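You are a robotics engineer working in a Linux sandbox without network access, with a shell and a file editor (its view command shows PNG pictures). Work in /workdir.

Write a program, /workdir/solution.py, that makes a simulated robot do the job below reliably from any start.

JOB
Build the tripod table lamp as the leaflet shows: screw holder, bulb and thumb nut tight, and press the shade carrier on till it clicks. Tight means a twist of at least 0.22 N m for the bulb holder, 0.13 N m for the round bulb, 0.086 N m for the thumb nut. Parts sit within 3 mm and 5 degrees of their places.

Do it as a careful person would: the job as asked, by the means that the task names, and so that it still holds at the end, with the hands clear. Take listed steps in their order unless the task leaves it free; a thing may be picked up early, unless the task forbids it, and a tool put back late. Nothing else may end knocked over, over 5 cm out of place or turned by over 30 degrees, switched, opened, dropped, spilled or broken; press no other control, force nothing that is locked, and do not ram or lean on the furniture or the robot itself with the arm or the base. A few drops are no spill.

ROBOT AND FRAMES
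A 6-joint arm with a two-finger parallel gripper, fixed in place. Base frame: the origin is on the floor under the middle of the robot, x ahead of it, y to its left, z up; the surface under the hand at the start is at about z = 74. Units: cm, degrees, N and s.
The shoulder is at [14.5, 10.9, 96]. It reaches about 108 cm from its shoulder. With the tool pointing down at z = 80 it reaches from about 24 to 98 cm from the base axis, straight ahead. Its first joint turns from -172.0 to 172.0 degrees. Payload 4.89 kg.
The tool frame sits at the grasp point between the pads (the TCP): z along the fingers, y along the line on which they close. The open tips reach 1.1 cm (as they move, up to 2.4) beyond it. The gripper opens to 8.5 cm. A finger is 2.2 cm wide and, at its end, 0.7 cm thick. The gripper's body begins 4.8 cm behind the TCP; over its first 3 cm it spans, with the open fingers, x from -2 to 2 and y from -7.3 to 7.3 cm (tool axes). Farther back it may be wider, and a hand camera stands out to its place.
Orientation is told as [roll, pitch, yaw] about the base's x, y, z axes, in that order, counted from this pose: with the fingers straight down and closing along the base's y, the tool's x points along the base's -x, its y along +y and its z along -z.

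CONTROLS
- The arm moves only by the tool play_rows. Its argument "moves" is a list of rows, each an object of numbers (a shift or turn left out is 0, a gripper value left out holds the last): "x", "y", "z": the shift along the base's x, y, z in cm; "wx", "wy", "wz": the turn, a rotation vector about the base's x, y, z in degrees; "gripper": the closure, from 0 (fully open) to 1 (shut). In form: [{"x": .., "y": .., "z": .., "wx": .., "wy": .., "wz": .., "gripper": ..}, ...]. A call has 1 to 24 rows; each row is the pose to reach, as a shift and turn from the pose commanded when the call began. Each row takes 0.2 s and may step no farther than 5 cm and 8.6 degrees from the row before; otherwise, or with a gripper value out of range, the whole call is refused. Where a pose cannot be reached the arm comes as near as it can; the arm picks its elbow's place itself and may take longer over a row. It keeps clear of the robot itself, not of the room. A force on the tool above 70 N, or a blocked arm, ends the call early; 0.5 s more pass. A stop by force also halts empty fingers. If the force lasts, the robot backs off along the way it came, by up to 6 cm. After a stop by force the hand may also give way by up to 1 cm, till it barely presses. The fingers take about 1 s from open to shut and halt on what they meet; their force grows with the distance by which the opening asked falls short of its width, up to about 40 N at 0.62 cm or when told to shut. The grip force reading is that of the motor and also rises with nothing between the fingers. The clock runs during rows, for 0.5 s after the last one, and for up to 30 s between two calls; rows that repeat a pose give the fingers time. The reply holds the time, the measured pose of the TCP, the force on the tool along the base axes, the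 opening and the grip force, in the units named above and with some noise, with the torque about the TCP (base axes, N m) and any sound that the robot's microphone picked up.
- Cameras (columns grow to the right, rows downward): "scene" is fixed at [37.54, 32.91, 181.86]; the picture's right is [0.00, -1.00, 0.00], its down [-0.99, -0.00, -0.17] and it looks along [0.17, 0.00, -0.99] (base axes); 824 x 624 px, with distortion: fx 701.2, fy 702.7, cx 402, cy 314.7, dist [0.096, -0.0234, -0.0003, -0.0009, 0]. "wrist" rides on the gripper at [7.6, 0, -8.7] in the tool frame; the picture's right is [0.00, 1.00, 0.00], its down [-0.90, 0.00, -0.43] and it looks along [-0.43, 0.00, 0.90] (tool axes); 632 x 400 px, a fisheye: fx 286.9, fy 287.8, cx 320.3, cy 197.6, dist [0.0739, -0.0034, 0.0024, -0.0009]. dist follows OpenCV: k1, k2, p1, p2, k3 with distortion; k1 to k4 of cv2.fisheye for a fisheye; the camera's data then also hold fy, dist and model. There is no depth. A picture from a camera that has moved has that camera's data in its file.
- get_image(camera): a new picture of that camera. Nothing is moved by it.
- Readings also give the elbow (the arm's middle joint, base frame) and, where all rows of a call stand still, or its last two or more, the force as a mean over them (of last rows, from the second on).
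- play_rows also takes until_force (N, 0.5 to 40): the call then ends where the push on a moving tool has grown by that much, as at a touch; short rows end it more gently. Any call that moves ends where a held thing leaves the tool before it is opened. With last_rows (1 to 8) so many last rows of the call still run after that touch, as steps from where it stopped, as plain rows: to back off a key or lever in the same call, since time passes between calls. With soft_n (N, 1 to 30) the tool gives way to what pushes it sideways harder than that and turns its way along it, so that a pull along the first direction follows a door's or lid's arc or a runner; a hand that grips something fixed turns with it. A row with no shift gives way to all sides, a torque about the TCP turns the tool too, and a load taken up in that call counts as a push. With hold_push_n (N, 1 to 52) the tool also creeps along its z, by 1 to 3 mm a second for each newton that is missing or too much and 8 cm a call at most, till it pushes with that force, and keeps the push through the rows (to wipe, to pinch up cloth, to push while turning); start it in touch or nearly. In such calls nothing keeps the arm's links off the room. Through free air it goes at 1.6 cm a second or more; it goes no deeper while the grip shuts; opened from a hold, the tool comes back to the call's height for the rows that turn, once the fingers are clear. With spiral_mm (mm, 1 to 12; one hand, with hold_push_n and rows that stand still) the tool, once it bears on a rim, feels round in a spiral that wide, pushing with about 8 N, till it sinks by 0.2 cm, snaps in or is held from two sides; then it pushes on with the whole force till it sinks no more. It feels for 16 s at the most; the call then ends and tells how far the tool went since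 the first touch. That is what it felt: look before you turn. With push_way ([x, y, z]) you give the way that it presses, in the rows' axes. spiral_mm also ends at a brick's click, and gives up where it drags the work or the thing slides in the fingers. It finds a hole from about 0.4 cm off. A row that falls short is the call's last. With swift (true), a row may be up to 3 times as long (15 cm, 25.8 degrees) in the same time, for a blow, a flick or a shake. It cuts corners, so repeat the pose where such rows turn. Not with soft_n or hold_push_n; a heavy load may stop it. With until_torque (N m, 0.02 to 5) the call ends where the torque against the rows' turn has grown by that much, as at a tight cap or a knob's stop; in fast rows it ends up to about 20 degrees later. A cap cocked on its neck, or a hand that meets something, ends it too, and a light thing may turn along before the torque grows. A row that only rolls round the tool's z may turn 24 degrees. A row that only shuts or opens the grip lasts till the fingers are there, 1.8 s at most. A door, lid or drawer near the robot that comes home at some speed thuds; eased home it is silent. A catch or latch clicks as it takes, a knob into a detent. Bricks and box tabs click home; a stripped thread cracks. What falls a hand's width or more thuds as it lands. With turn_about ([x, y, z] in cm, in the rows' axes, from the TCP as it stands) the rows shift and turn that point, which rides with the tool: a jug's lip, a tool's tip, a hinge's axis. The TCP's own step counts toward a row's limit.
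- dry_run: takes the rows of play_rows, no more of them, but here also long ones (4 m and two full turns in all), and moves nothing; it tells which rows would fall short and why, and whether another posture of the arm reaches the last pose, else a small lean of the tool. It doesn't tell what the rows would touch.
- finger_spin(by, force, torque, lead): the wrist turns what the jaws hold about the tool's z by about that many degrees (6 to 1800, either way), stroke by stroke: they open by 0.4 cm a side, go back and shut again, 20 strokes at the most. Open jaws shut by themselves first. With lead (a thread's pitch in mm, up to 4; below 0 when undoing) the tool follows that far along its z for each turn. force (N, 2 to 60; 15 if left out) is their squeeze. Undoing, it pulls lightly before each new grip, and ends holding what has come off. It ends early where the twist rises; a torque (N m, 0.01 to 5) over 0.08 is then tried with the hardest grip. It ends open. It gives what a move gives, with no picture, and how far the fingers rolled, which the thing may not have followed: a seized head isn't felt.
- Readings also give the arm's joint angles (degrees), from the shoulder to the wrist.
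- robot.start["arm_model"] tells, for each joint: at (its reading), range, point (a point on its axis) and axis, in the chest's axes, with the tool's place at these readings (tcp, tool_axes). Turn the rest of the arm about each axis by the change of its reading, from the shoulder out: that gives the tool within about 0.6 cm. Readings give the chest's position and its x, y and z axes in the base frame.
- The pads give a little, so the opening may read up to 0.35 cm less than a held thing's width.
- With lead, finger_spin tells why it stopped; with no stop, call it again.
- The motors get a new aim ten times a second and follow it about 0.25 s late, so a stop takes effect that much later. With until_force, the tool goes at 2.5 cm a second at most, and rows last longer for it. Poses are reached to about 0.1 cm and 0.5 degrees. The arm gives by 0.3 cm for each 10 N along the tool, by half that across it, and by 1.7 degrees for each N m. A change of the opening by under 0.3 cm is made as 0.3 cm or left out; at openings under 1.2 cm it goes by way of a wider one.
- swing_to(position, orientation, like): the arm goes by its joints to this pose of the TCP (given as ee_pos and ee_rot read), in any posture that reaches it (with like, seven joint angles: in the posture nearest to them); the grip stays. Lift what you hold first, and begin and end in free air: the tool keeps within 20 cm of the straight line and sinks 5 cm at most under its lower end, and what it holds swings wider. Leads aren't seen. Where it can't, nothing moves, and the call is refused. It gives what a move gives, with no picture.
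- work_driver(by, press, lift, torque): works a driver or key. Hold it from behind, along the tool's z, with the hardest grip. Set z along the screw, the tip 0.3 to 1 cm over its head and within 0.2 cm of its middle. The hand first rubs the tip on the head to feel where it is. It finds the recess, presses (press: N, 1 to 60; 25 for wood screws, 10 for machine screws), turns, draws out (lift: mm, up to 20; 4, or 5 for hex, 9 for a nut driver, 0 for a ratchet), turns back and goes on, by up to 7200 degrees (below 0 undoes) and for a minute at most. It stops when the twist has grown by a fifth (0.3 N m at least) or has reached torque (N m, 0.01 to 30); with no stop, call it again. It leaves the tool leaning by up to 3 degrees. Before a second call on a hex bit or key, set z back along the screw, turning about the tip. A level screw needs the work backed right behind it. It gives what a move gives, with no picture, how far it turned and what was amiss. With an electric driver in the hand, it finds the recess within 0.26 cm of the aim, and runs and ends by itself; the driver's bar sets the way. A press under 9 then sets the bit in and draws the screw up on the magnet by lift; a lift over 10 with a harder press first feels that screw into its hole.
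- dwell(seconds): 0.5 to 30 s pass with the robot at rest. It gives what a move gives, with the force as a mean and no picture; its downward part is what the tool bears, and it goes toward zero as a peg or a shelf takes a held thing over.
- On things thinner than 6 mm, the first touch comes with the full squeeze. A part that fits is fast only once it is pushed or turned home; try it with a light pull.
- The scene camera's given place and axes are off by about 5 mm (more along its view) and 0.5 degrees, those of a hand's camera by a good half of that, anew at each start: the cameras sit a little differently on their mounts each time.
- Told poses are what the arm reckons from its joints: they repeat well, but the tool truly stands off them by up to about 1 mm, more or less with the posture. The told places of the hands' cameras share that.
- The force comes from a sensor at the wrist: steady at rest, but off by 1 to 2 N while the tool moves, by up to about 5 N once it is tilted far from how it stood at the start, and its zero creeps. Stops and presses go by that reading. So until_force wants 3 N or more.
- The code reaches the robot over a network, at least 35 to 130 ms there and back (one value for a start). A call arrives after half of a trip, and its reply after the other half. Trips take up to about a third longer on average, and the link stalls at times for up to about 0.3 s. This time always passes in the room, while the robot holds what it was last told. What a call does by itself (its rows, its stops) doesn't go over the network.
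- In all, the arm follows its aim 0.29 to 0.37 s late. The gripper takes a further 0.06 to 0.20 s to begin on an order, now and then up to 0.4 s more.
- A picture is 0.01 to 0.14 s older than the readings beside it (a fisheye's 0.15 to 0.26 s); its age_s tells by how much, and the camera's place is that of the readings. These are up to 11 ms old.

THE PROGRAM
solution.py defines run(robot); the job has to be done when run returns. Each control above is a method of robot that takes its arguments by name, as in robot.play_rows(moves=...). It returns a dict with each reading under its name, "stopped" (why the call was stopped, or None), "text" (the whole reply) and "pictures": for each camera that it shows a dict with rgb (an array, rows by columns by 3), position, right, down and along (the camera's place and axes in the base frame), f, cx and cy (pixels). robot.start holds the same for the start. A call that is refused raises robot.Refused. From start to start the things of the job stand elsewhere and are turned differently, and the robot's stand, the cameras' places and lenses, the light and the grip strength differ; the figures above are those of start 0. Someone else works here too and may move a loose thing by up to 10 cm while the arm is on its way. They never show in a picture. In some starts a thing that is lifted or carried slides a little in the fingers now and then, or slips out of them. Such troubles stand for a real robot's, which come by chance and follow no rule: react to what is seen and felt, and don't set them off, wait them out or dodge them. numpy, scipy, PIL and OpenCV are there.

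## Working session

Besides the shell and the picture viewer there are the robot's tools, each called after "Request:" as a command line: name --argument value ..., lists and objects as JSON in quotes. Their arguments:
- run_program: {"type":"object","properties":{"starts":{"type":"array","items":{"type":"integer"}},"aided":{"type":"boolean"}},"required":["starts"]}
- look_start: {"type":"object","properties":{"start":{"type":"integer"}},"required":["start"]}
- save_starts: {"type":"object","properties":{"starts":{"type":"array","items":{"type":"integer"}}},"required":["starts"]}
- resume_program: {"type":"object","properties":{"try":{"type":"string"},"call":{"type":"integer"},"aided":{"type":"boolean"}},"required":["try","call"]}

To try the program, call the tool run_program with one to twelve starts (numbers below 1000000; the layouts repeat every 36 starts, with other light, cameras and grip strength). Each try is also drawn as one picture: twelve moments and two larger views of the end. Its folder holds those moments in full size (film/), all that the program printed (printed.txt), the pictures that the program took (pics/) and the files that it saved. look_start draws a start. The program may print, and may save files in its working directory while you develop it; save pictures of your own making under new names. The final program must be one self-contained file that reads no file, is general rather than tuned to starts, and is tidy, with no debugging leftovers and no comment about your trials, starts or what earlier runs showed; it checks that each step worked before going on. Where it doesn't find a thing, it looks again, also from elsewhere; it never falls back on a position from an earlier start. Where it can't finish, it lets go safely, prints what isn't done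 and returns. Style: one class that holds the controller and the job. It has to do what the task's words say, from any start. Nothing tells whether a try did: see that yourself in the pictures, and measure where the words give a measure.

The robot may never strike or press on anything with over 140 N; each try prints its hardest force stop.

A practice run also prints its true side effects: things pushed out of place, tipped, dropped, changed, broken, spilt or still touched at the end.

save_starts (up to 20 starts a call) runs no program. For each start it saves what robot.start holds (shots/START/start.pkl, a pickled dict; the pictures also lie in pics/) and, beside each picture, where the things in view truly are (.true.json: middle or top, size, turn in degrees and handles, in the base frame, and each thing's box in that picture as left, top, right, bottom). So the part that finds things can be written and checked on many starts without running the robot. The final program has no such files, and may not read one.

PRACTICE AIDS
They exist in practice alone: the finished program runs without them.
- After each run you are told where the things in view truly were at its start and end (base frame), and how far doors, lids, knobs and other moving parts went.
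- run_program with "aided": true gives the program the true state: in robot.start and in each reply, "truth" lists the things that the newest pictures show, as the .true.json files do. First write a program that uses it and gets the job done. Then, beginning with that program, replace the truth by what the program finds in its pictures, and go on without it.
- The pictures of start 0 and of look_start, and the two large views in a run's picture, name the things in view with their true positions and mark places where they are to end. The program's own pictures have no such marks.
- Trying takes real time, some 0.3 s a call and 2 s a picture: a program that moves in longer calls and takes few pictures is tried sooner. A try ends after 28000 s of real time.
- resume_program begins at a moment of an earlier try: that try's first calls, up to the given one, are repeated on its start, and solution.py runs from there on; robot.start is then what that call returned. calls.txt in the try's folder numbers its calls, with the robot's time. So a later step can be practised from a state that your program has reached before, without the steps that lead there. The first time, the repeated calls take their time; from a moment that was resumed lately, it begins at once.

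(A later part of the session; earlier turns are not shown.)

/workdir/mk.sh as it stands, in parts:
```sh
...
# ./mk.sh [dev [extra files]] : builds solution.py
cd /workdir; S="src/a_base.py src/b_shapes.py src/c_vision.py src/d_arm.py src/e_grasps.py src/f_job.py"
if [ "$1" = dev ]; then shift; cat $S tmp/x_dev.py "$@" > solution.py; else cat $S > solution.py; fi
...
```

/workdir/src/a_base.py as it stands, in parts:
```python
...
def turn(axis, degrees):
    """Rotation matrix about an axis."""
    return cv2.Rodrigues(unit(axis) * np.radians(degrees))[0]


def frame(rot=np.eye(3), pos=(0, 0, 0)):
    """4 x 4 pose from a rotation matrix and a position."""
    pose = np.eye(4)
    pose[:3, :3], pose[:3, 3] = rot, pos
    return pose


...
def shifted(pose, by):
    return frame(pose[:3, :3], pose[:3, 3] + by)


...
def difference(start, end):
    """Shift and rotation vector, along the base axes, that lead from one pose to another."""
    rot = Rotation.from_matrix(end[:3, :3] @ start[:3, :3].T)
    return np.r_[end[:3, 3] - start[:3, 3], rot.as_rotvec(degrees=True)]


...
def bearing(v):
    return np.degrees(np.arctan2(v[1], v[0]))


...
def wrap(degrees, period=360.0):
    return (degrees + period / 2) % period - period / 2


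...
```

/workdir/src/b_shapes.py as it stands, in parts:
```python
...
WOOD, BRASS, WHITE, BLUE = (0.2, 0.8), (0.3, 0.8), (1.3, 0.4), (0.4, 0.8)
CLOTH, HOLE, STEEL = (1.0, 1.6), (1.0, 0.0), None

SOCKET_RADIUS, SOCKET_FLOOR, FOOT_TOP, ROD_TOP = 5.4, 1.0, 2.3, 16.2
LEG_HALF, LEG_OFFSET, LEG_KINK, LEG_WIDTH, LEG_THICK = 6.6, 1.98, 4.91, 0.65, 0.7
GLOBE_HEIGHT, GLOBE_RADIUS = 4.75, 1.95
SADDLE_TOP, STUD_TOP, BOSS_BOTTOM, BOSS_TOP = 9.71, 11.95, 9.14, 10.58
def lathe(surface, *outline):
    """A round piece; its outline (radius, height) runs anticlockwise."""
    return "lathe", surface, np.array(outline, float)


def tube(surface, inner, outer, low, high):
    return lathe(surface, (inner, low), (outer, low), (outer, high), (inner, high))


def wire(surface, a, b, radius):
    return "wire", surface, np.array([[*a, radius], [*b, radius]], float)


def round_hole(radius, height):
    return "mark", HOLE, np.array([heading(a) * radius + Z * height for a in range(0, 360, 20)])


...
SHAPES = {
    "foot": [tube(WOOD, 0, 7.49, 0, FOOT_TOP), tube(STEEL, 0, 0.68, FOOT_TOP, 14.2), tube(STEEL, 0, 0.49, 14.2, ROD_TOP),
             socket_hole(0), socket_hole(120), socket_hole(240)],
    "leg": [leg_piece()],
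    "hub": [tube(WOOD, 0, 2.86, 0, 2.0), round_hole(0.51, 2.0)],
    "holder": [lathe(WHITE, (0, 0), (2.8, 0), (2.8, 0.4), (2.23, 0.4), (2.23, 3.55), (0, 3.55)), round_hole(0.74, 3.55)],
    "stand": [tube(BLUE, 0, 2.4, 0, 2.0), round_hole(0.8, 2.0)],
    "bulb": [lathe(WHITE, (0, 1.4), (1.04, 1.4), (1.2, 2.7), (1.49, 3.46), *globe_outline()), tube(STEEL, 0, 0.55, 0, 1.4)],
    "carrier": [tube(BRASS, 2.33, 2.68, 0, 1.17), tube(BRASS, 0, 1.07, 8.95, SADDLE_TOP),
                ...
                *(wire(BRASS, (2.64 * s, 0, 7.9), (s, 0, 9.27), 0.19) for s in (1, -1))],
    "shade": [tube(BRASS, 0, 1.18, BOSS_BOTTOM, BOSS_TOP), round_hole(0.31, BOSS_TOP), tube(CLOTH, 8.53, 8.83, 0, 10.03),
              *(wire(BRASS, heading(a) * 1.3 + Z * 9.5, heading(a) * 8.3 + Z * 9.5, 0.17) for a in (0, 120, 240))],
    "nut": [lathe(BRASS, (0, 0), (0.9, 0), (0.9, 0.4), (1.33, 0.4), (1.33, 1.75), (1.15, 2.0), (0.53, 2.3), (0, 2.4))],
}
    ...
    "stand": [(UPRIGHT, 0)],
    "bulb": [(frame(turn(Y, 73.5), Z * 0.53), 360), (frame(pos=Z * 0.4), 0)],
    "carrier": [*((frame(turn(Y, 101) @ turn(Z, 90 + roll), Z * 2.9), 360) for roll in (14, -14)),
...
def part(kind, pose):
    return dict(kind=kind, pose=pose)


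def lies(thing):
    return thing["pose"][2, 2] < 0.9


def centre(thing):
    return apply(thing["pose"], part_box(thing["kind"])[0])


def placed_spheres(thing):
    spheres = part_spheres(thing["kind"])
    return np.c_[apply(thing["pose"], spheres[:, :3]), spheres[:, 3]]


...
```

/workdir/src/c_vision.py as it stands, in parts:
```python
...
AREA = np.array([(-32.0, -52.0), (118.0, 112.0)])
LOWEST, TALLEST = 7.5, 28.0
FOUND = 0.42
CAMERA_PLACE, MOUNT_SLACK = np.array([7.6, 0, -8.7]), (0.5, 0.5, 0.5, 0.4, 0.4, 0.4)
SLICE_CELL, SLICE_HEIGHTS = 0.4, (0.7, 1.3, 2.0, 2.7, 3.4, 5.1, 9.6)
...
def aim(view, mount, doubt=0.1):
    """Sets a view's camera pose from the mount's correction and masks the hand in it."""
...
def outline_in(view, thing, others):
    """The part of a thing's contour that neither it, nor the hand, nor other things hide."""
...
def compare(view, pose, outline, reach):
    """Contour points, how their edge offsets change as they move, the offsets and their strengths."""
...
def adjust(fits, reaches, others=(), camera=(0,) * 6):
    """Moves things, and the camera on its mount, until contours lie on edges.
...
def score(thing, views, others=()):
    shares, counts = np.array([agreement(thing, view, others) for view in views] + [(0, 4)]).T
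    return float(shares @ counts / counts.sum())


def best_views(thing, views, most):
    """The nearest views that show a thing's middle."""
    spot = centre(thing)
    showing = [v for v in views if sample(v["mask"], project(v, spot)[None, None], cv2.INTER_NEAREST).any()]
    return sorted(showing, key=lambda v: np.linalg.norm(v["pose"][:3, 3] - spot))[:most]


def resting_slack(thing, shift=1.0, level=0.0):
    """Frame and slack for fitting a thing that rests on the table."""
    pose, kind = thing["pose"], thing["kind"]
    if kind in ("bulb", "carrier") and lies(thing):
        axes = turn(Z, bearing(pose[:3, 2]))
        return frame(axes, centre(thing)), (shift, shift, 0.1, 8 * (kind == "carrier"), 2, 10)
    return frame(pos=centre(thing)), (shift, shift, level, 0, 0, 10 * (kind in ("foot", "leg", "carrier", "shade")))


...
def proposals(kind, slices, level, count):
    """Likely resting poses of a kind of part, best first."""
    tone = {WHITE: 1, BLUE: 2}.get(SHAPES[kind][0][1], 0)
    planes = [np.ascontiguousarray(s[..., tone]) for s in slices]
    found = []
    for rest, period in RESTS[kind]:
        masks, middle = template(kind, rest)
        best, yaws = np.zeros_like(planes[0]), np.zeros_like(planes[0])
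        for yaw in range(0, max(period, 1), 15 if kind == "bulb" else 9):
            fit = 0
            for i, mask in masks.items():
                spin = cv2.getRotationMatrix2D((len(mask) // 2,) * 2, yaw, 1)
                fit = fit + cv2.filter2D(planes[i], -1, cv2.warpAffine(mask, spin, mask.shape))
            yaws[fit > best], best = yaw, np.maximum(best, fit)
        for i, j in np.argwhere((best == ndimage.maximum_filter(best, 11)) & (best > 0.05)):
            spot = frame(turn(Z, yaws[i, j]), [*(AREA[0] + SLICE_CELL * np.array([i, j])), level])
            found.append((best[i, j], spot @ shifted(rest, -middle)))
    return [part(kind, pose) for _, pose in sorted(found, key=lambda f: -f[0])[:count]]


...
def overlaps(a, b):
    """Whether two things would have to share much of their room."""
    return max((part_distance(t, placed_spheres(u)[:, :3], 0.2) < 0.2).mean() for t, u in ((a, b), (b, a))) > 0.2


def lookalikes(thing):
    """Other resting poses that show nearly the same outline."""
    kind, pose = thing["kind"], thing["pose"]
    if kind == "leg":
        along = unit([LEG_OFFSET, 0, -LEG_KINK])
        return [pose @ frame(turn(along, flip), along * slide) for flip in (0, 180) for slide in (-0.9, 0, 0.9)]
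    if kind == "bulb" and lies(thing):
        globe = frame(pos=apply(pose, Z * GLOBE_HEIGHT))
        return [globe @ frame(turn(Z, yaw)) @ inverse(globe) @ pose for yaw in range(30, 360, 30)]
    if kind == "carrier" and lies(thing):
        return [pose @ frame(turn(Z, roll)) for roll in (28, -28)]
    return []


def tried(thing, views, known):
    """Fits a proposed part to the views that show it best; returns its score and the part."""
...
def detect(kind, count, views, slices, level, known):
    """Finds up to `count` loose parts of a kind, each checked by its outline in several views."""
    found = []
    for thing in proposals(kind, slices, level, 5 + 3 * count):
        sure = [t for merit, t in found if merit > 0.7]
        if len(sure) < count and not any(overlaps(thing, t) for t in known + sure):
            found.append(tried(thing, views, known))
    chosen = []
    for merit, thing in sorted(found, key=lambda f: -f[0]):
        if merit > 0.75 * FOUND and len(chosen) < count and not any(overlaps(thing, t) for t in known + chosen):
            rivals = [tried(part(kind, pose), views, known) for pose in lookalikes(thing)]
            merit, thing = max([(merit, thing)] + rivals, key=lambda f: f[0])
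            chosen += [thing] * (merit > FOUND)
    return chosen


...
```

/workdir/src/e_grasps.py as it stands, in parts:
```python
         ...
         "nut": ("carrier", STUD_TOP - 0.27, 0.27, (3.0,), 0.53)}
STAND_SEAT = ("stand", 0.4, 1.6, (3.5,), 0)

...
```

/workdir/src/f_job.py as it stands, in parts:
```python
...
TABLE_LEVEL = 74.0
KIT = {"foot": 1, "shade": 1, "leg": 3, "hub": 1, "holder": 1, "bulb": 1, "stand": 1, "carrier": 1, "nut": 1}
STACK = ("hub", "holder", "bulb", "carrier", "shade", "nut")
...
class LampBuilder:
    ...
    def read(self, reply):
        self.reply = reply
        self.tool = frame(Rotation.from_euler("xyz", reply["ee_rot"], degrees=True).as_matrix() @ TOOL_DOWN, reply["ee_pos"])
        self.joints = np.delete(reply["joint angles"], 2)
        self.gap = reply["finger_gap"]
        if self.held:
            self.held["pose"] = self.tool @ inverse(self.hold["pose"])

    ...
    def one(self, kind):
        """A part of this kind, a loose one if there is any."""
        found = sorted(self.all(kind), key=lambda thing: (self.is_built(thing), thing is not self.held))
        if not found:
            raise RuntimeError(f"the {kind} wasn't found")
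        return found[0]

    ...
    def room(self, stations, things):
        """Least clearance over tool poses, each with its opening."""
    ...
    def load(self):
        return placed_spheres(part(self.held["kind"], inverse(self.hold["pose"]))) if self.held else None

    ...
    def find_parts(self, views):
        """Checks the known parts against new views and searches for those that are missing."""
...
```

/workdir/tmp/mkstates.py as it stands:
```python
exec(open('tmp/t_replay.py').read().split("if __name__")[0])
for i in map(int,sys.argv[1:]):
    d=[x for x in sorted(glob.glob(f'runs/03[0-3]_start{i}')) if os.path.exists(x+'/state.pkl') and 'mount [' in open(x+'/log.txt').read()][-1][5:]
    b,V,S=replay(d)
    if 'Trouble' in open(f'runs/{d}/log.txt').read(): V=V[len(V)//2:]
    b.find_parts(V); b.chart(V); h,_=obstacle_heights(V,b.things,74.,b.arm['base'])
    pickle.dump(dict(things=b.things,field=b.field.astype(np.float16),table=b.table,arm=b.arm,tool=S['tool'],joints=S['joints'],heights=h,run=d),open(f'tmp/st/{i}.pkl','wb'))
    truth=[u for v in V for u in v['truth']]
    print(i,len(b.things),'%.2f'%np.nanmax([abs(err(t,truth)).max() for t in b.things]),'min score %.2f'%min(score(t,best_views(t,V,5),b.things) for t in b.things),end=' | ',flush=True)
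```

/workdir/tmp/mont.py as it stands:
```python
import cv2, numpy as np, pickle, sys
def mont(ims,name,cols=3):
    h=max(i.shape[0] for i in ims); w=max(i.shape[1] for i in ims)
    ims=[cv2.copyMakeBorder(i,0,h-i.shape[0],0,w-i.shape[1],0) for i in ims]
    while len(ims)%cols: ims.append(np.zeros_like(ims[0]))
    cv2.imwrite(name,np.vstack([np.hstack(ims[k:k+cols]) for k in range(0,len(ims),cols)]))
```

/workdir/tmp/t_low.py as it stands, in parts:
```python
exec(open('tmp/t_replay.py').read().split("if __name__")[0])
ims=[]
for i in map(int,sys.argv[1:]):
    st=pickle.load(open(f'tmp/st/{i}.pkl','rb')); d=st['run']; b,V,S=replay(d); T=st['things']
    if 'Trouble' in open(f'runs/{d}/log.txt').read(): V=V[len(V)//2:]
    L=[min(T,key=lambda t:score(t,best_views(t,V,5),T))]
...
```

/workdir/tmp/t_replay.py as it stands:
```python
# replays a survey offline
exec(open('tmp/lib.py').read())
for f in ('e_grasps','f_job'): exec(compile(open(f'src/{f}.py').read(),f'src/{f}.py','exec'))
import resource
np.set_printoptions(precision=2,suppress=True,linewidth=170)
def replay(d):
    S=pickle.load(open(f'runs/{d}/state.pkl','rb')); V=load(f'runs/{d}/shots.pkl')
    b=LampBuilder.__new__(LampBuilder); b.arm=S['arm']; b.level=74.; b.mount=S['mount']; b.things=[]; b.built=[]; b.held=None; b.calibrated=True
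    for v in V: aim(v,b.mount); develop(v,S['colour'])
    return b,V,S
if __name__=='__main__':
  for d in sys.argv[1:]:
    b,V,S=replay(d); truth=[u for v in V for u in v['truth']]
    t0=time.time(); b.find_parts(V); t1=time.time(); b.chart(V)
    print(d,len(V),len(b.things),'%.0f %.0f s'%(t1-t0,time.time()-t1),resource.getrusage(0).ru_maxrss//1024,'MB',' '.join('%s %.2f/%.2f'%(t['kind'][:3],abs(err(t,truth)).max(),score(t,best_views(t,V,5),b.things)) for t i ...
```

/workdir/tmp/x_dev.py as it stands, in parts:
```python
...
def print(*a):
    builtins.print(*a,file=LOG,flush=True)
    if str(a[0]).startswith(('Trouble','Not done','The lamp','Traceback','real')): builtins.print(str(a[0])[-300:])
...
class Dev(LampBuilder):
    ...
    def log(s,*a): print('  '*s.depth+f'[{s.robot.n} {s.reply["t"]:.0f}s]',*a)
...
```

View /workdir/tmp/m.png

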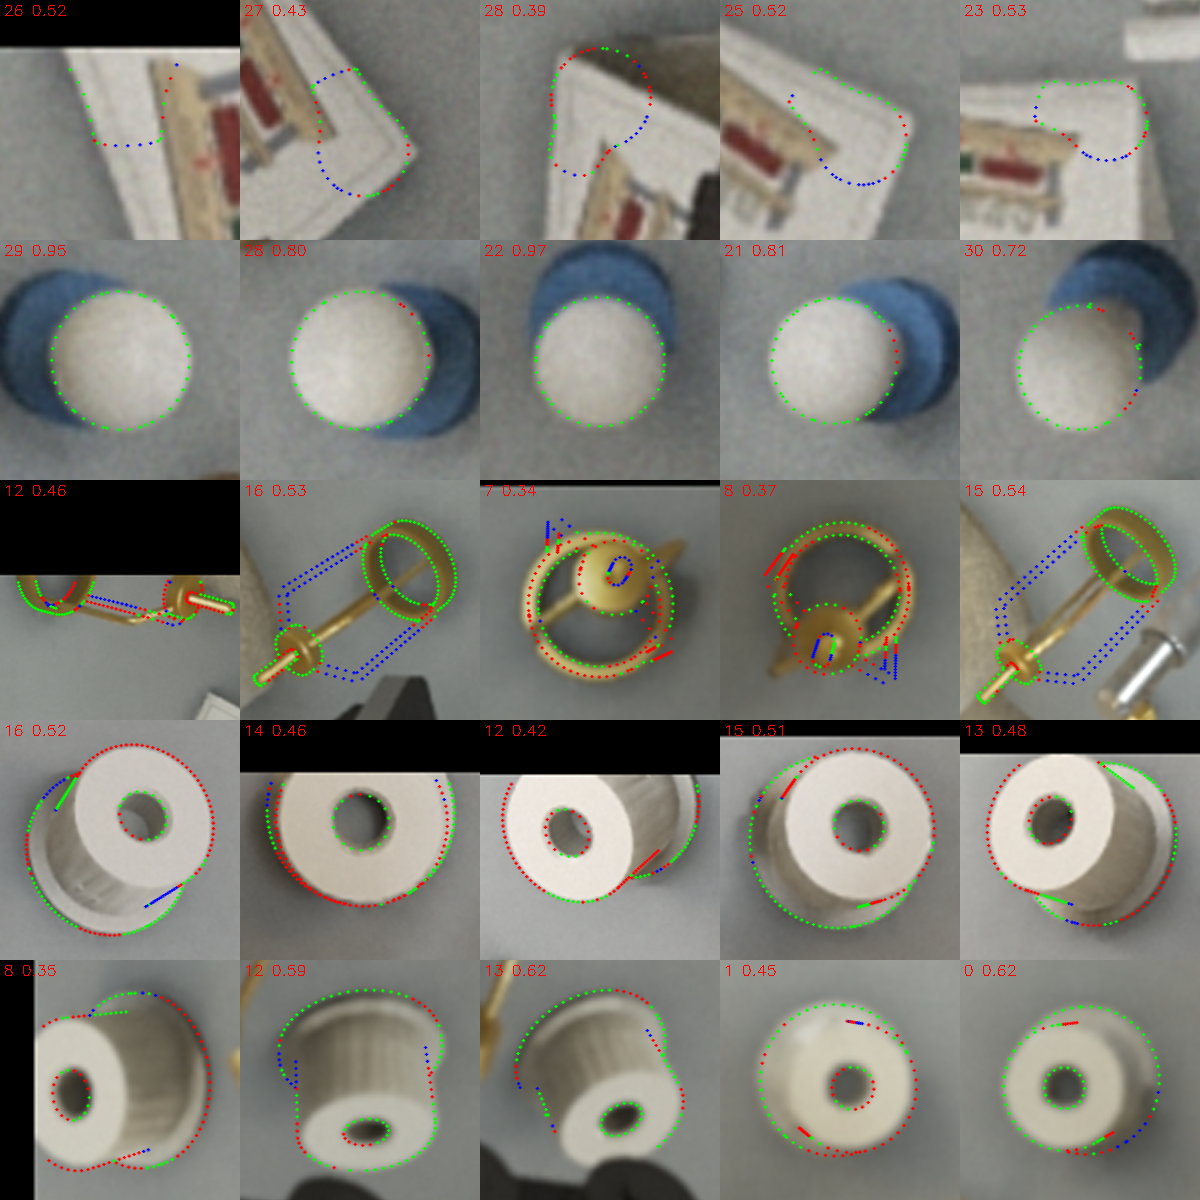

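```bash
cd /workdir && python3 - <<'E'
p='src/c_vision.py'; s=open(p).read()
s=s.replace('''        return [pose @ frame(turn(Z, roll)) for roll in (28, -28)]
    return []
''','''        return [pose @ frame(turn(Z, roll)) for roll in (28, -28)]
    period = {"carrier": 180, "shade": 120}.get(kind, 0)
    return [pose @ frame(turn(Z, yaw)) for yaw in range(15, period, 15)]
''')
s=s.replace('''    found = []
    for thing in proposals(kind, slices, level, 5 + 3 * count):
        sure = [t for merit, t in found if merit > 0.7]
        if len(sure) < count and not any(overlaps(thing, t) for t in known + sure):
            found.append(tried(thing, views, known))
''','''    found = []
    stood = [part(kind, shifted(t["pose"], STAND_FLOOR * Z)) for t in known if (kind, t["kind"]) == ("bulb", "stand")]
    for thing in stood + proposals(kind, slices, level, 30):
        sure = [t for merit, t in found if merit > SURE]
        if len(sure) < count and not any(overlaps(thing, t) for t in known + sure):
            found.append(tried(thing, views, known))
''')
s=s.replace("FOUND = 0.42\n","SEEN, FOUND, SURE = 0.42, 0.55, 0.72\n")
s=s.replace("if merit > 0.75 * FOUND and len(chosen)","if merit > 0.6 * FOUND and len(chosen)")
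s=s.replace('''    """Whether two things would have to share much of their room."""
    return max(''','''    """Whether two things would have to share much of their room."""
    if {a["kind"], b["kind"]} == {"bulb", "stand"} and not lies(a) and not lies(b):
        return False
    return max(''')
s=s.replace('''    if kind in ("bulb", "carrier") and lies(thing):
        axes''','''    if kind in ("bulb", "carrier") and lies(thing):
        axes''')
open(p,'w').write(s)
p='src/b_shapes.py'; s=open(p).read()
s=s.replace("GLOBE_HEIGHT, GLOBE_RADIUS = 4.75, 1.95","GLOBE_HEIGHT, GLOBE_RADIUS, STAND_FLOOR = 4.75, 1.95, 0.4")
s=s.replace('''[(frame(turn(Y, 73.5), Z * 0.53), 360), (frame(pos=Z * 0.4), 0)]''','''[(frame(turn(Y, 73.5), Z * 0.53), 360)]''')
open(p,'w').write(s)
p='src/e_grasps.py'; s=open(p).read()
s=s.replace('STAND_SEAT = ("stand", 0.4,','STAND_SEAT = ("stand", STAND_FLOOR,')
open(p,'w').write(s)
p='src/f_job.py'; s=open(p).read()
s=s.replace("FOUND","SEEN").replace('"bulb": 1, "stand": 1,','"stand": 1, "bulb": 1,')
open(p,'w').write(s)
E
cat > tmp/t_dims.py <<'E'
exec(open('tmp/t_replay.py').read().split("if __name__")[0])
from collections import defaultdict
R=defaultdict(list); SC=defaultdict(list)
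for i in range(36):
    if i in (34,15): continue
    st=pickle.load(open(f'tmp/st/{i}.pkl','rb')); d=st['run']; b,V,S=replay(d); T=st['things']
    if 'Trouble' in open(f'runs/{d}/log.txt').read(): V=V[len(V)//2:]
    for t in T:
        if t['kind'] not in sys.argv[1:]: continue
        B=best_views(t,V,6); adjust([(t,B,*resting_slack(t))],(.25,.15,.12),T); SC[t['kind']].append(score(t,B,T))
        for v in B:
            if np.linalg.norm(v['pose'][:3,3]-centre(t))>38: continue
            o=outline_in(v,t,T)
            if len(o[0])<8: continue
            P,sl,off,stg,_=compare(v,t['pose'],o,.2); L=o[0]; sl=sl@t['pose'][:3,:3]
            for l,s_,f,g,tan in zip(L,sl,off,stg,o[1]):
                if g<.5: continue
                r=np.hypot(*l[:2]); rad=np.array([l[0],l[1],0])/max(r,1e-6)
                rim=abs(tan[2])<.01
                key=(t['kind'],'rim',round(r,2),round(l[2],2)) if rim else (t['kind'],'side',round(r,0),round(l[2]*1.)/1.)
                R[key].append((s_@rad,s_[2],f,np.linalg.norm(s_)))
for k in sorted(R):
    A=np.array(R[k])
    if len(A)<150: continue
    w=np.ones(len(A)); M=A[:,:2] if k[1]=='rim' else A[:,:1]
    for _ in range(8): x=np.linalg.solve((M.T*w)@M+np.eye(M.shape[1])*300,(M.T*w)@A[:,2]); w=1/(1+((M@x-A[:,2])/.7)**2)
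    print(k,len(A),np.round(x,3).tolist(),'mad %.2f'%np.median(abs(M@x-A[:,2])))
for k,v in SC.items(): print(k,np.percentile(v,[0,10,50]))
E
python3 tmp/t_dims.py holder hub nut stand bulb > tmp/o1.txt & python3 tmp/t_dims.py foot shade carrier > tmp/o2.txt; wait; cat tmp/o1.txt tmp/o2.txt | tr -d "'(),"
```

```text
bulb rim np.float641.04 np.float641.4 570 [0.016 0.098] mad 0.37
bulb side np.float641.0 2.0 439 [-0.001] mad 0.18
bulb side np.float641.0 3.0 439 [0.019] mad 0.19
bulb side np.float641.0 6.0 289 [-0.003] mad 0.19
bulb side np.float642.0 4.0 458 [0.03] mad 0.20
bulb side np.float642.0 5.0 383 [0.013] mad 0.18
bulb side np.float642.0 6.0 226 [0.006] mad 0.16
holder rim np.float640.73 np.float643.55 1355 [0.01 -0.047] mad 0.29
holder rim np.float642.23 np.float643.55 2316 [-0.099 0.064] mad 0.27
holder rim np.float642.8 np.float640.0 2338 [-0.055 -0.05] mad 0.53
holder rim np.float642.8 np.float640.4 1094 [0.005 0.032] mad 0.29
holder side np.float642.0 1.0 475 [0.002] mad 0.40
holder side np.float642.0 2.0 506 [-0.009] mad 0.45
holder side np.float642.0 3.0 625 [-0.068] mad 0.98
holder side np.float643.0 0.0 224 [-0.001] mad 0.25
hub rim np.float640.5 np.float642.0 1955 [0.014 -0.014] mad 0.24
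hub rim np.float642.86 np.float640.0 3402 [-0.063 0.023] mad 0.29
hub rim np.float642.86 np.float642.0 4463 [0.007 -0.178] mad 0.22
hub side np.float643.0 0.0 437 [-0.053] mad 0.32
hub side np.float643.0 1.0 847 [-0.012] mad 0.26
hub side np.float643.0 2.0 431 [0.004] mad 0.21
nut rim np.float640.9 np.float640.0 435 [0.179 0.148] mad 0.28
nut rim np.float641.15 np.float642.0 431 [-0.019 -0.044] mad 0.23
nut rim np.float641.33 np.float640.4 1213 [-0.025 0.014] mad 0.25
nut rim np.float641.33 np.float641.75 799 [-0.044 -0.026] mad 0.27
nut side np.float641.0 1.0 659 [-0.022] mad 0.23
nut side np.float641.0 2.0 268 [-0.031] mad 0.24
stand rim np.float642.4 np.float642.0 158 [0.018 -0.013] mad 0.26
hub [0.59 0.62 0.69]
holder [0.53 0.56 0.68]
bulb [0.71 0.74 0.8 ]
stand [0.66 0.79 0.87]
nut [0.66 0.72 0.78]
carrier rim np.float640.26 np.float6411.95 435 [-0.046 -0.048] mad 0.27
carrier rim np.float641.07 np.float648.95 982 [-0.018 0.024] mad 0.26
carrier rim np.float641.07 np.float649.71 991 [-0.039 0.042] mad 0.29
carrier rim np.float642.33 np.float640.0 1568 [0.017 0.022] mad 0.33
carrier rim np.float642.33 np.float641.17 1677 [-0.01 -0.002] mad 0.31
carrier rim np.float642.68 np.float640.0 2853 [0.013 -0.017] mad 0.25
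carrier rim np.float642.68 np.float641.17 2584 [-0.001 -0.007] mad 0.29
carrier side np.float640.0 10.0 282 [0.005] mad 0.31
carrier side np.float640.0 11.0 551 [0.004] mad 0.25
carrier side np.float640.0 12.0 300 [-0.005] mad 0.22
carrier side np.float641.0 9.0 690 [-0.0] mad 0.33
carrier side np.float642.0 2.0 257 [-0.04] mad 0.29
carrier side np.float642.0 3.0 334 [-0.004] mad 0.22
carrier side np.float642.0 4.0 297 [0.002] mad 0.20
carrier side np.float642.0 5.0 363 [0.002] mad 0.19
carrier side np.float642.0 6.0 336 [0.001] mad 0.20
carrier side np.float642.0 7.0 372 [-0.005] mad 0.22
carrier side np.float642.0 8.0 824 [-0.027] mad 0.41
carrier side np.float642.0 9.0 497 [0.043] mad 0.22
carrier side np.float643.0 0.0 353 [-0.008] mad 0.26
carrier side np.float643.0 1.0 588 [-0.02] mad 0.27
carrier side np.float643.0 2.0 483 [-0.026] mad 0.24
carrier side np.float643.0 3.0 601 [0.016] mad 0.23
carrier side np.float643.0 4.0 517 [0.018] mad 0.21
carrier side np.float643.0 5.0 643 [0.02] mad 0.21
carrier side np.float643.0 6.0 593 [0.019] mad 0.21
carrier side np.float643.0 7.0 626 [0.016] mad 0.20
carrier side np.float643.0 8.0 387 [-0.027] mad 0.22
foot rim np.float644.74 np.float642.3 1492 [0.014 0.092] mad 0.18
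foot rim np.float644.75 np.float642.3 1146 [0.014 0.089] mad 0.18
foot rim np.float644.76 np.float642.3 461 [0.012 0.087] mad 0.21
foot rim np.float644.77 np.float642.3 1146 [0.014 0.086] mad 0.17
foot rim np.float645.02 np.float642.3 462 [0.021 0.087] mad 0.22
foot rim np.float645.03 np.float642.3 686 [0.005 0.076] mad 0.16
foot rim np.float645.16 np.float642.3 466 [0.019 0.081] mad 0.20
foot rim np.float645.2 np.float642.3 686 [-0.001 0.074] mad 0.16
foot rim np.float645.31 np.float642.3 466 [0.017 0.08] mad 0.22
foot rim np.float645.37 np.float642.3 688 [-0.002 0.073] mad 0.16
foot rim np.float645.45 np.float642.3 466 [0.017 0.08] mad 0.20
foot rim np.float645.54 np.float642.3 691 [-0.004 0.072] mad 0.16
foot rim np.float645.6 np.float642.3 467 [0.019 0.08] mad 0.20
foot rim np.float645.71 np.float642.3 691 [-0.006 0.073] mad 0.16
foot rim np.float645.74 np.float642.3 467 [0.019 0.079] mad 0.21
foot rim np.float645.87 np.float642.3 692 [-0.005 0.071] mad 0.17
foot rim np.float645.89 np.float642.3 467 [0.015 0.078] mad 0.19
foot rim np.float646.06 np.float642.3 1974 [0.019 0.068] mad 0.19
foot rim np.float646.07 np.float642.3 1165 [0.018 0.068] mad 0.19
foot rim np.float646.08 np.float642.3 1163 [0.018 0.071] mad 0.19
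foot rim np.float647.49 np.float640.0 13473 [-0.0 0.124] mad 0.22
foot rim np.float647.49 np.float642.3 42493 [0.018 -0.109] mad 0.19
foot side np.float647.0 0.0 950 [0.012] mad 0.24
foot side np.float647.0 1.0 2094 [0.029] mad 0.18
foot side np.float647.0 2.0 1810 [0.036] mad 0.16
shade rim np.float640.31 np.float6410.58 460 [0.007 0.027] mad 0.35
shade rim np.float641.18 np.float649.14 302 [-0.057 0.04] mad 0.31
shade rim np.float641.18 np.float6410.58 332 [-0.001 0.018] mad 0.36
shade rim np.float648.53 np.float640.0 576 [0.022 0.023] mad 0.32
shade rim np.float648.53 np.float6410.03 1743 [-0.002 0.007] mad 0.28
shade rim np.float648.83 np.float640.0 2004 [0.029 -0.009] mad 0.17
shade rim np.float648.83 np.float6410.03 2113 [0.114 -0.156] mad 0.56
shade side np.float641.0 10.0 201 [-0.021] mad 0.26
shade side np.float649.0 1.0 152 [-0.0] mad 0.25
shade side np.float649.0 2.0 169 [-0.008] mad 0.18
shade side np.float649.0 3.0 158 [-0.002] mad 0.16
shade side np.float649.0 5.0 154 [-0.003] mad 0.25
foot [0.73 0.77 0.83]
shade [0.54 0.65 0.74]
carrier [0.63 0.67 0.76]
```

```bash
cd /workdir && python3 - <<'E'
p='src/b_shapes.py'; s=open(p).read()
s=s.replace("SOCKET_RADIUS, SOCKET_FLOOR, FOOT_TOP, ROD_TOP = 5.4, 1.0, 2.3, 16.2","SOCKET_RADIUS, SOCKET_FLOOR, FOOT_TOP, ROD_TOP = 5.4, 1.0, 2.4, 16.2")
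s=s.replace('''def wire(''','''def disc(surface, radius, height, low_bevel, high_bevel):
    return lathe(surface, (0, 0), (radius - low_bevel, 0), (radius, low_bevel), (radius, height - high_bevel),
                 (radius - high_bevel, height), (0, height))


def wire(''',1)
s=s.replace("tube(WOOD, 0, 7.49, 0, FOOT_TOP)","disc(WOOD, 7.51, FOOT_TOP, 0.13, 0.2)").replace("tube(WOOD, 0, 2.86, 0, 2.0)","disc(WOOD, 2.86, 2.0, 0.1, 0.19)")
s=s.replace("lathe(WHITE, (0, 0), (2.8, 0), (2.8, 0.4), (2.23, 0.4), (2.23, 3.55), (0, 3.55)), round_hole(0.74, 3.55)]","lathe(WHITE, (0, 0), (2.8, 0), (2.8, 0.4), (2.22, 0.4), (2.22, 2.7), (2.13, 2.7), (2.13, 3.55), (0, 3.55)),\n               round_hole(0.74, 3.55)]")
s=s.replace("(0, 0), (0.9, 0), (0.9, 0.4), (1.33, 0.4), (1.33, 1.75), (1.15, 2.0), (0.53, 2.3), (0, 2.4)","(0, 0), (1.0, 0), (1.0, 0.4), (1.3, 0.4), (1.3, 1.73), (1.13, 1.97), (0.53, 2.3), (0, 2.4)")
s=s.replace("(0, 1.4), (1.04, 1.4), (1.2, 2.7), (1.49, 3.46)","(0, 1.48), (1.05, 1.48), (1.21, 2.7), (1.51, 3.46)").replace("tube(STEEL, 0, 0.55, 0, 1.4)","tube(STEEL, 0, 0.55, 0, 1.48)")
s=s.replace("tube(CLOTH, 8.53, 8.83, 0, 10.03)","tube(CLOTH, 8.54, 8.85, 0, 10.03)")
open(p,'w').write(s)
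p='tmp/t_dims.py'; s=open(p).read()
s=s.replace("    for t in T:\n","    f=T[0]; m=b.mount@adjust([(f,best_views(f,V,13),*resting_slack(f,level=.06))],(.3,.2,.15,.12),T,MOUNT_SLACK); M.append(np.r_[difference(frame(),m),f['pose'][2,3]])\n    for v in V: aim(v,m)\n    for t in T:\n").replace("R=defaultdict(list);","M=[]; R=defaultdict(list);")
s=s.replace("for k in sorted(R):","print('mount mean',np.mean(M,0),np.std(M,0))\nfor k in sorted(R):").replace("round(r,2),round(l[2],2)) if rim","float(round(r,2)) if not 4<r<7 else 5.4,float(round(l[2],2))) if rim").replace("'side',round(r,0)","'side',float(round(r,0))")
s=s.replace("    print(k,len(A)","    if abs(x).max()>.025: print(k,len(A)")
open(p,'w').write(s)
E
python3 tmp/t_dims.py holder hub nut stand bulb > tmp/o1.txt & python3 tmp/t_dims.py foot shade > tmp/o2.txt; wait; cat tmp/o1.txt tmp/o2.txt | tr -d "'(),"
```

```text
mount mean [ 0.01  0.04 -0.19 -0.01  0.04  0.05 73.98] [0.17 0.16 0.34 0.21 0.19 0.18 0.04]
bulb side 2.0 4.0 457 [0.027] mad 0.18
holder rim 0.73 3.55 1370 [0.013 -0.084] mad 0.25
holder rim 2.13 3.55 2243 [-0.002 0.036] mad 0.22
holder rim 2.22 2.7 650 [-0.013 0.185] mad 0.87
holder rim 2.8 0.0 2358 [-0.048 -0.052] mad 0.60
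hub rim 0.5 2.0 1959 [0.015 -0.028] mad 0.20
hub rim 2.86 0.1 3330 [-0.058 -0.073] mad 0.26
hub side 3.0 0.0 380 [-0.047] mad 0.31
nut rim 1.0 0.0 607 [0.17 0.229] mad 0.24
nut rim 1.13 1.97 422 [-0.005 -0.028] mad 0.24
hub [0.62 0.79 0.83]
holder [0.58 0.63 0.7 ]
bulb [0.72 0.78 0.85]
stand [0.7  0.78 0.87]
nut [0.73 0.79 0.83]
mount mean [ 0.01  0.04 -0.19 -0.01  0.04  0.05 73.98] [0.17 0.16 0.34 0.21 0.19 0.18 0.04]
foot rim 7.31 2.4 3774 [0.029 -0.022] mad 0.14
shade rim 1.18 9.14 311 [-0.053 0.03] mad 0.25
shade rim 8.85 10.03 2192 [0.096 -0.145] mad 0.60
foot [0.84 0.91 0.93]
shade [0.53 0.66 0.75]
```

```bash
cd /workdir && python3 - <<'E'
p='src/b_shapes.py'; s=open(p).read()
s=s.replace("(2.22, 2.7), (2.13, 2.7), (2.13, 3.55), (0, 3.55)),\n               round_hole(0.74, 3.55)]","(2.22, 2.88), (2.13, 2.88), (2.13, 3.58), (0, 3.58)),\n               round_hole(0.75, 3.5)]").replace("lathe(WHITE, (0, 0), (2.8, 0), (2.8, 0.4)","lathe(WHITE, (0, 0), (2.77, 0), (2.8, 0.4)")
s=s.replace("disc(WOOD, 2.86, 2.0, 0.1, 0.19)","disc(WOOD, 2.85, 2.0, 0.1, 0.19)")
s=s.replace("(0, 0), (1.0, 0), (1.0, 0.4), (1.3, 0.4),","(0, 0), (0.95, 0), (1.3, 0.4),")
open(p,'w').write(s)
p='tmp/mkstates.py'; s=open(p).read()
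s=s.replace("    b.find_parts(V);","    f=dict(S['things'][0]); b.mount=b.mount@adjust([(f,best_views(f,V,13),*resting_slack(f,level=.06))],(.3,.2,.15,.12),(),MOUNT_SLACK)\n    for v in V: aim(v,b.mount)\n    b.find_parts(V);")
s=s.replace("'min score %.2f'%min(score(t,best_views(t,V,5),b.things) for t in b.things)","'%.2f %s'%min((score(t,best_views(t,V,5),b.things),t['kind']) for t in b.things),'yaw %.0f'%abs(wrap(bearing(b.one('shade')['pose'][:3,0])-[u['yaw'] for u in truth if 'drum' in u['name']][0]+150,120))")
open(p,'w').write(s)
E
export OMP_NUM_THREADS=1; python3 tmp/mkstates.py $(seq 0 17) > tmp/o1.txt & python3 tmp/mkstates.py $(seq 18 35) > tmp/o2.txt; wait; cat tmp/o1.txt tmp/o2.txt
cat > tmp/t_map.py <<'E'
exec(open('tmp/lib.py').read())
W=[]
for i in map(int,sys.argv[1:]):
    s=pickle.load(open(f'tmp/st/{i}.pkl','rb')); h=s['heights']
    im=np.where(np.isinf(h)[...,None],np.uint8([60,0,0]),cv2.applyColorMap(np.uint8(np.clip(np.nan_to_num(h,posinf=0)*9,0,255)),cv2.COLORMAP_HOT)); im[s['table']&(h==0)]=(200,200,200)
    for t in s['things']:
        for p in placed_spheres(t): im[int(round(p[0]-AREA[0][0])),int(round(p[1]-AREA[0][1]))]=(0,160,0)
    im[int(6-AREA[0][0])-2:int(6-AREA[0][0])+3,int(-AREA[0][1])-2:int(-AREA[0][1])+3]=(255,0,255)
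    im=cv2.resize(im[::-1,::-1],None,fx=2,fy=2,interpolation=cv2.INTER_NEAREST); cv2.putText(im,str(i),(5,25),0,.8,(255,255,255),2); W.append(im)
mont(W,'tmp/m.png',4)
E
python3 tmp/t_map.py 0 2 6 10 11 12 15 19 23 24 32 35
```

```text
0 11 0.21 0.76 leg yaw 0 | 1 11 0.16 0.73 leg yaw 0 | 2 11 0.18 0.71 holder yaw 1 | 3 11 0.12 0.77 leg yaw 0 | 18 11 0.15 0.71 leg yaw 0 | 19 11 0.16 0.73 holder yaw 0 | 20 11 0.13 0.65 holder yaw 1 | 21 11 0.22 0.75 carrier yaw 0 | 22 11 0.37 0.58 leg yaw 0 | 23 11 0.16 0.65 shade yaw 0 | 24 11 0.14 0.67 carrier yaw 0 | 25 11 0.27 0.68 shade yaw 0 | 26 11 0.19 0.74 holder yaw 0 | 27 11 0.16 0.76 holder yaw 0 | 28 11 0.12 0.64 holder yaw 0 | 29 11 0.20 0.72 carrier yaw 0 | 30 11 0.25 0.66 leg yaw 0 | 31 11 0.29 0.69 holder yaw 1 | 32 11 0.22 0.68 carrier yaw 0 | 33 11 0.18 0.63 leg yaw 0 | 34 9 0.31 0.70 carrier yaw 0 | 35 11 0.16 0.66 holder yaw 0 | Traceback (most recent call last):
  File "/workdir/tmp/mkstates.py", line 11, in <module>
    print(i,len(b.things),'%.2f'%np.nanmax([abs(err(t,truth)).max() for t in b.things]),'%.2f %s'%min((score(t,best_views(t,V,5),b.things),t['kind']) for t in b.things),'yaw %.0f'%abs(wrap(bearing(b.one('shade')['pose'][:3,0])-[u['yaw'] for u in truth if 'drum' in u['name']][0]+150,120)),end=' | ',flush=True)
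                                                                                                                                                                                                     ~~~~~^^^^^^^^^
  File "src/f_job.py", line 86, in one
    raise RuntimeError(f"the {kind} wasn't found")
RuntimeError: the shade wasn't found
```

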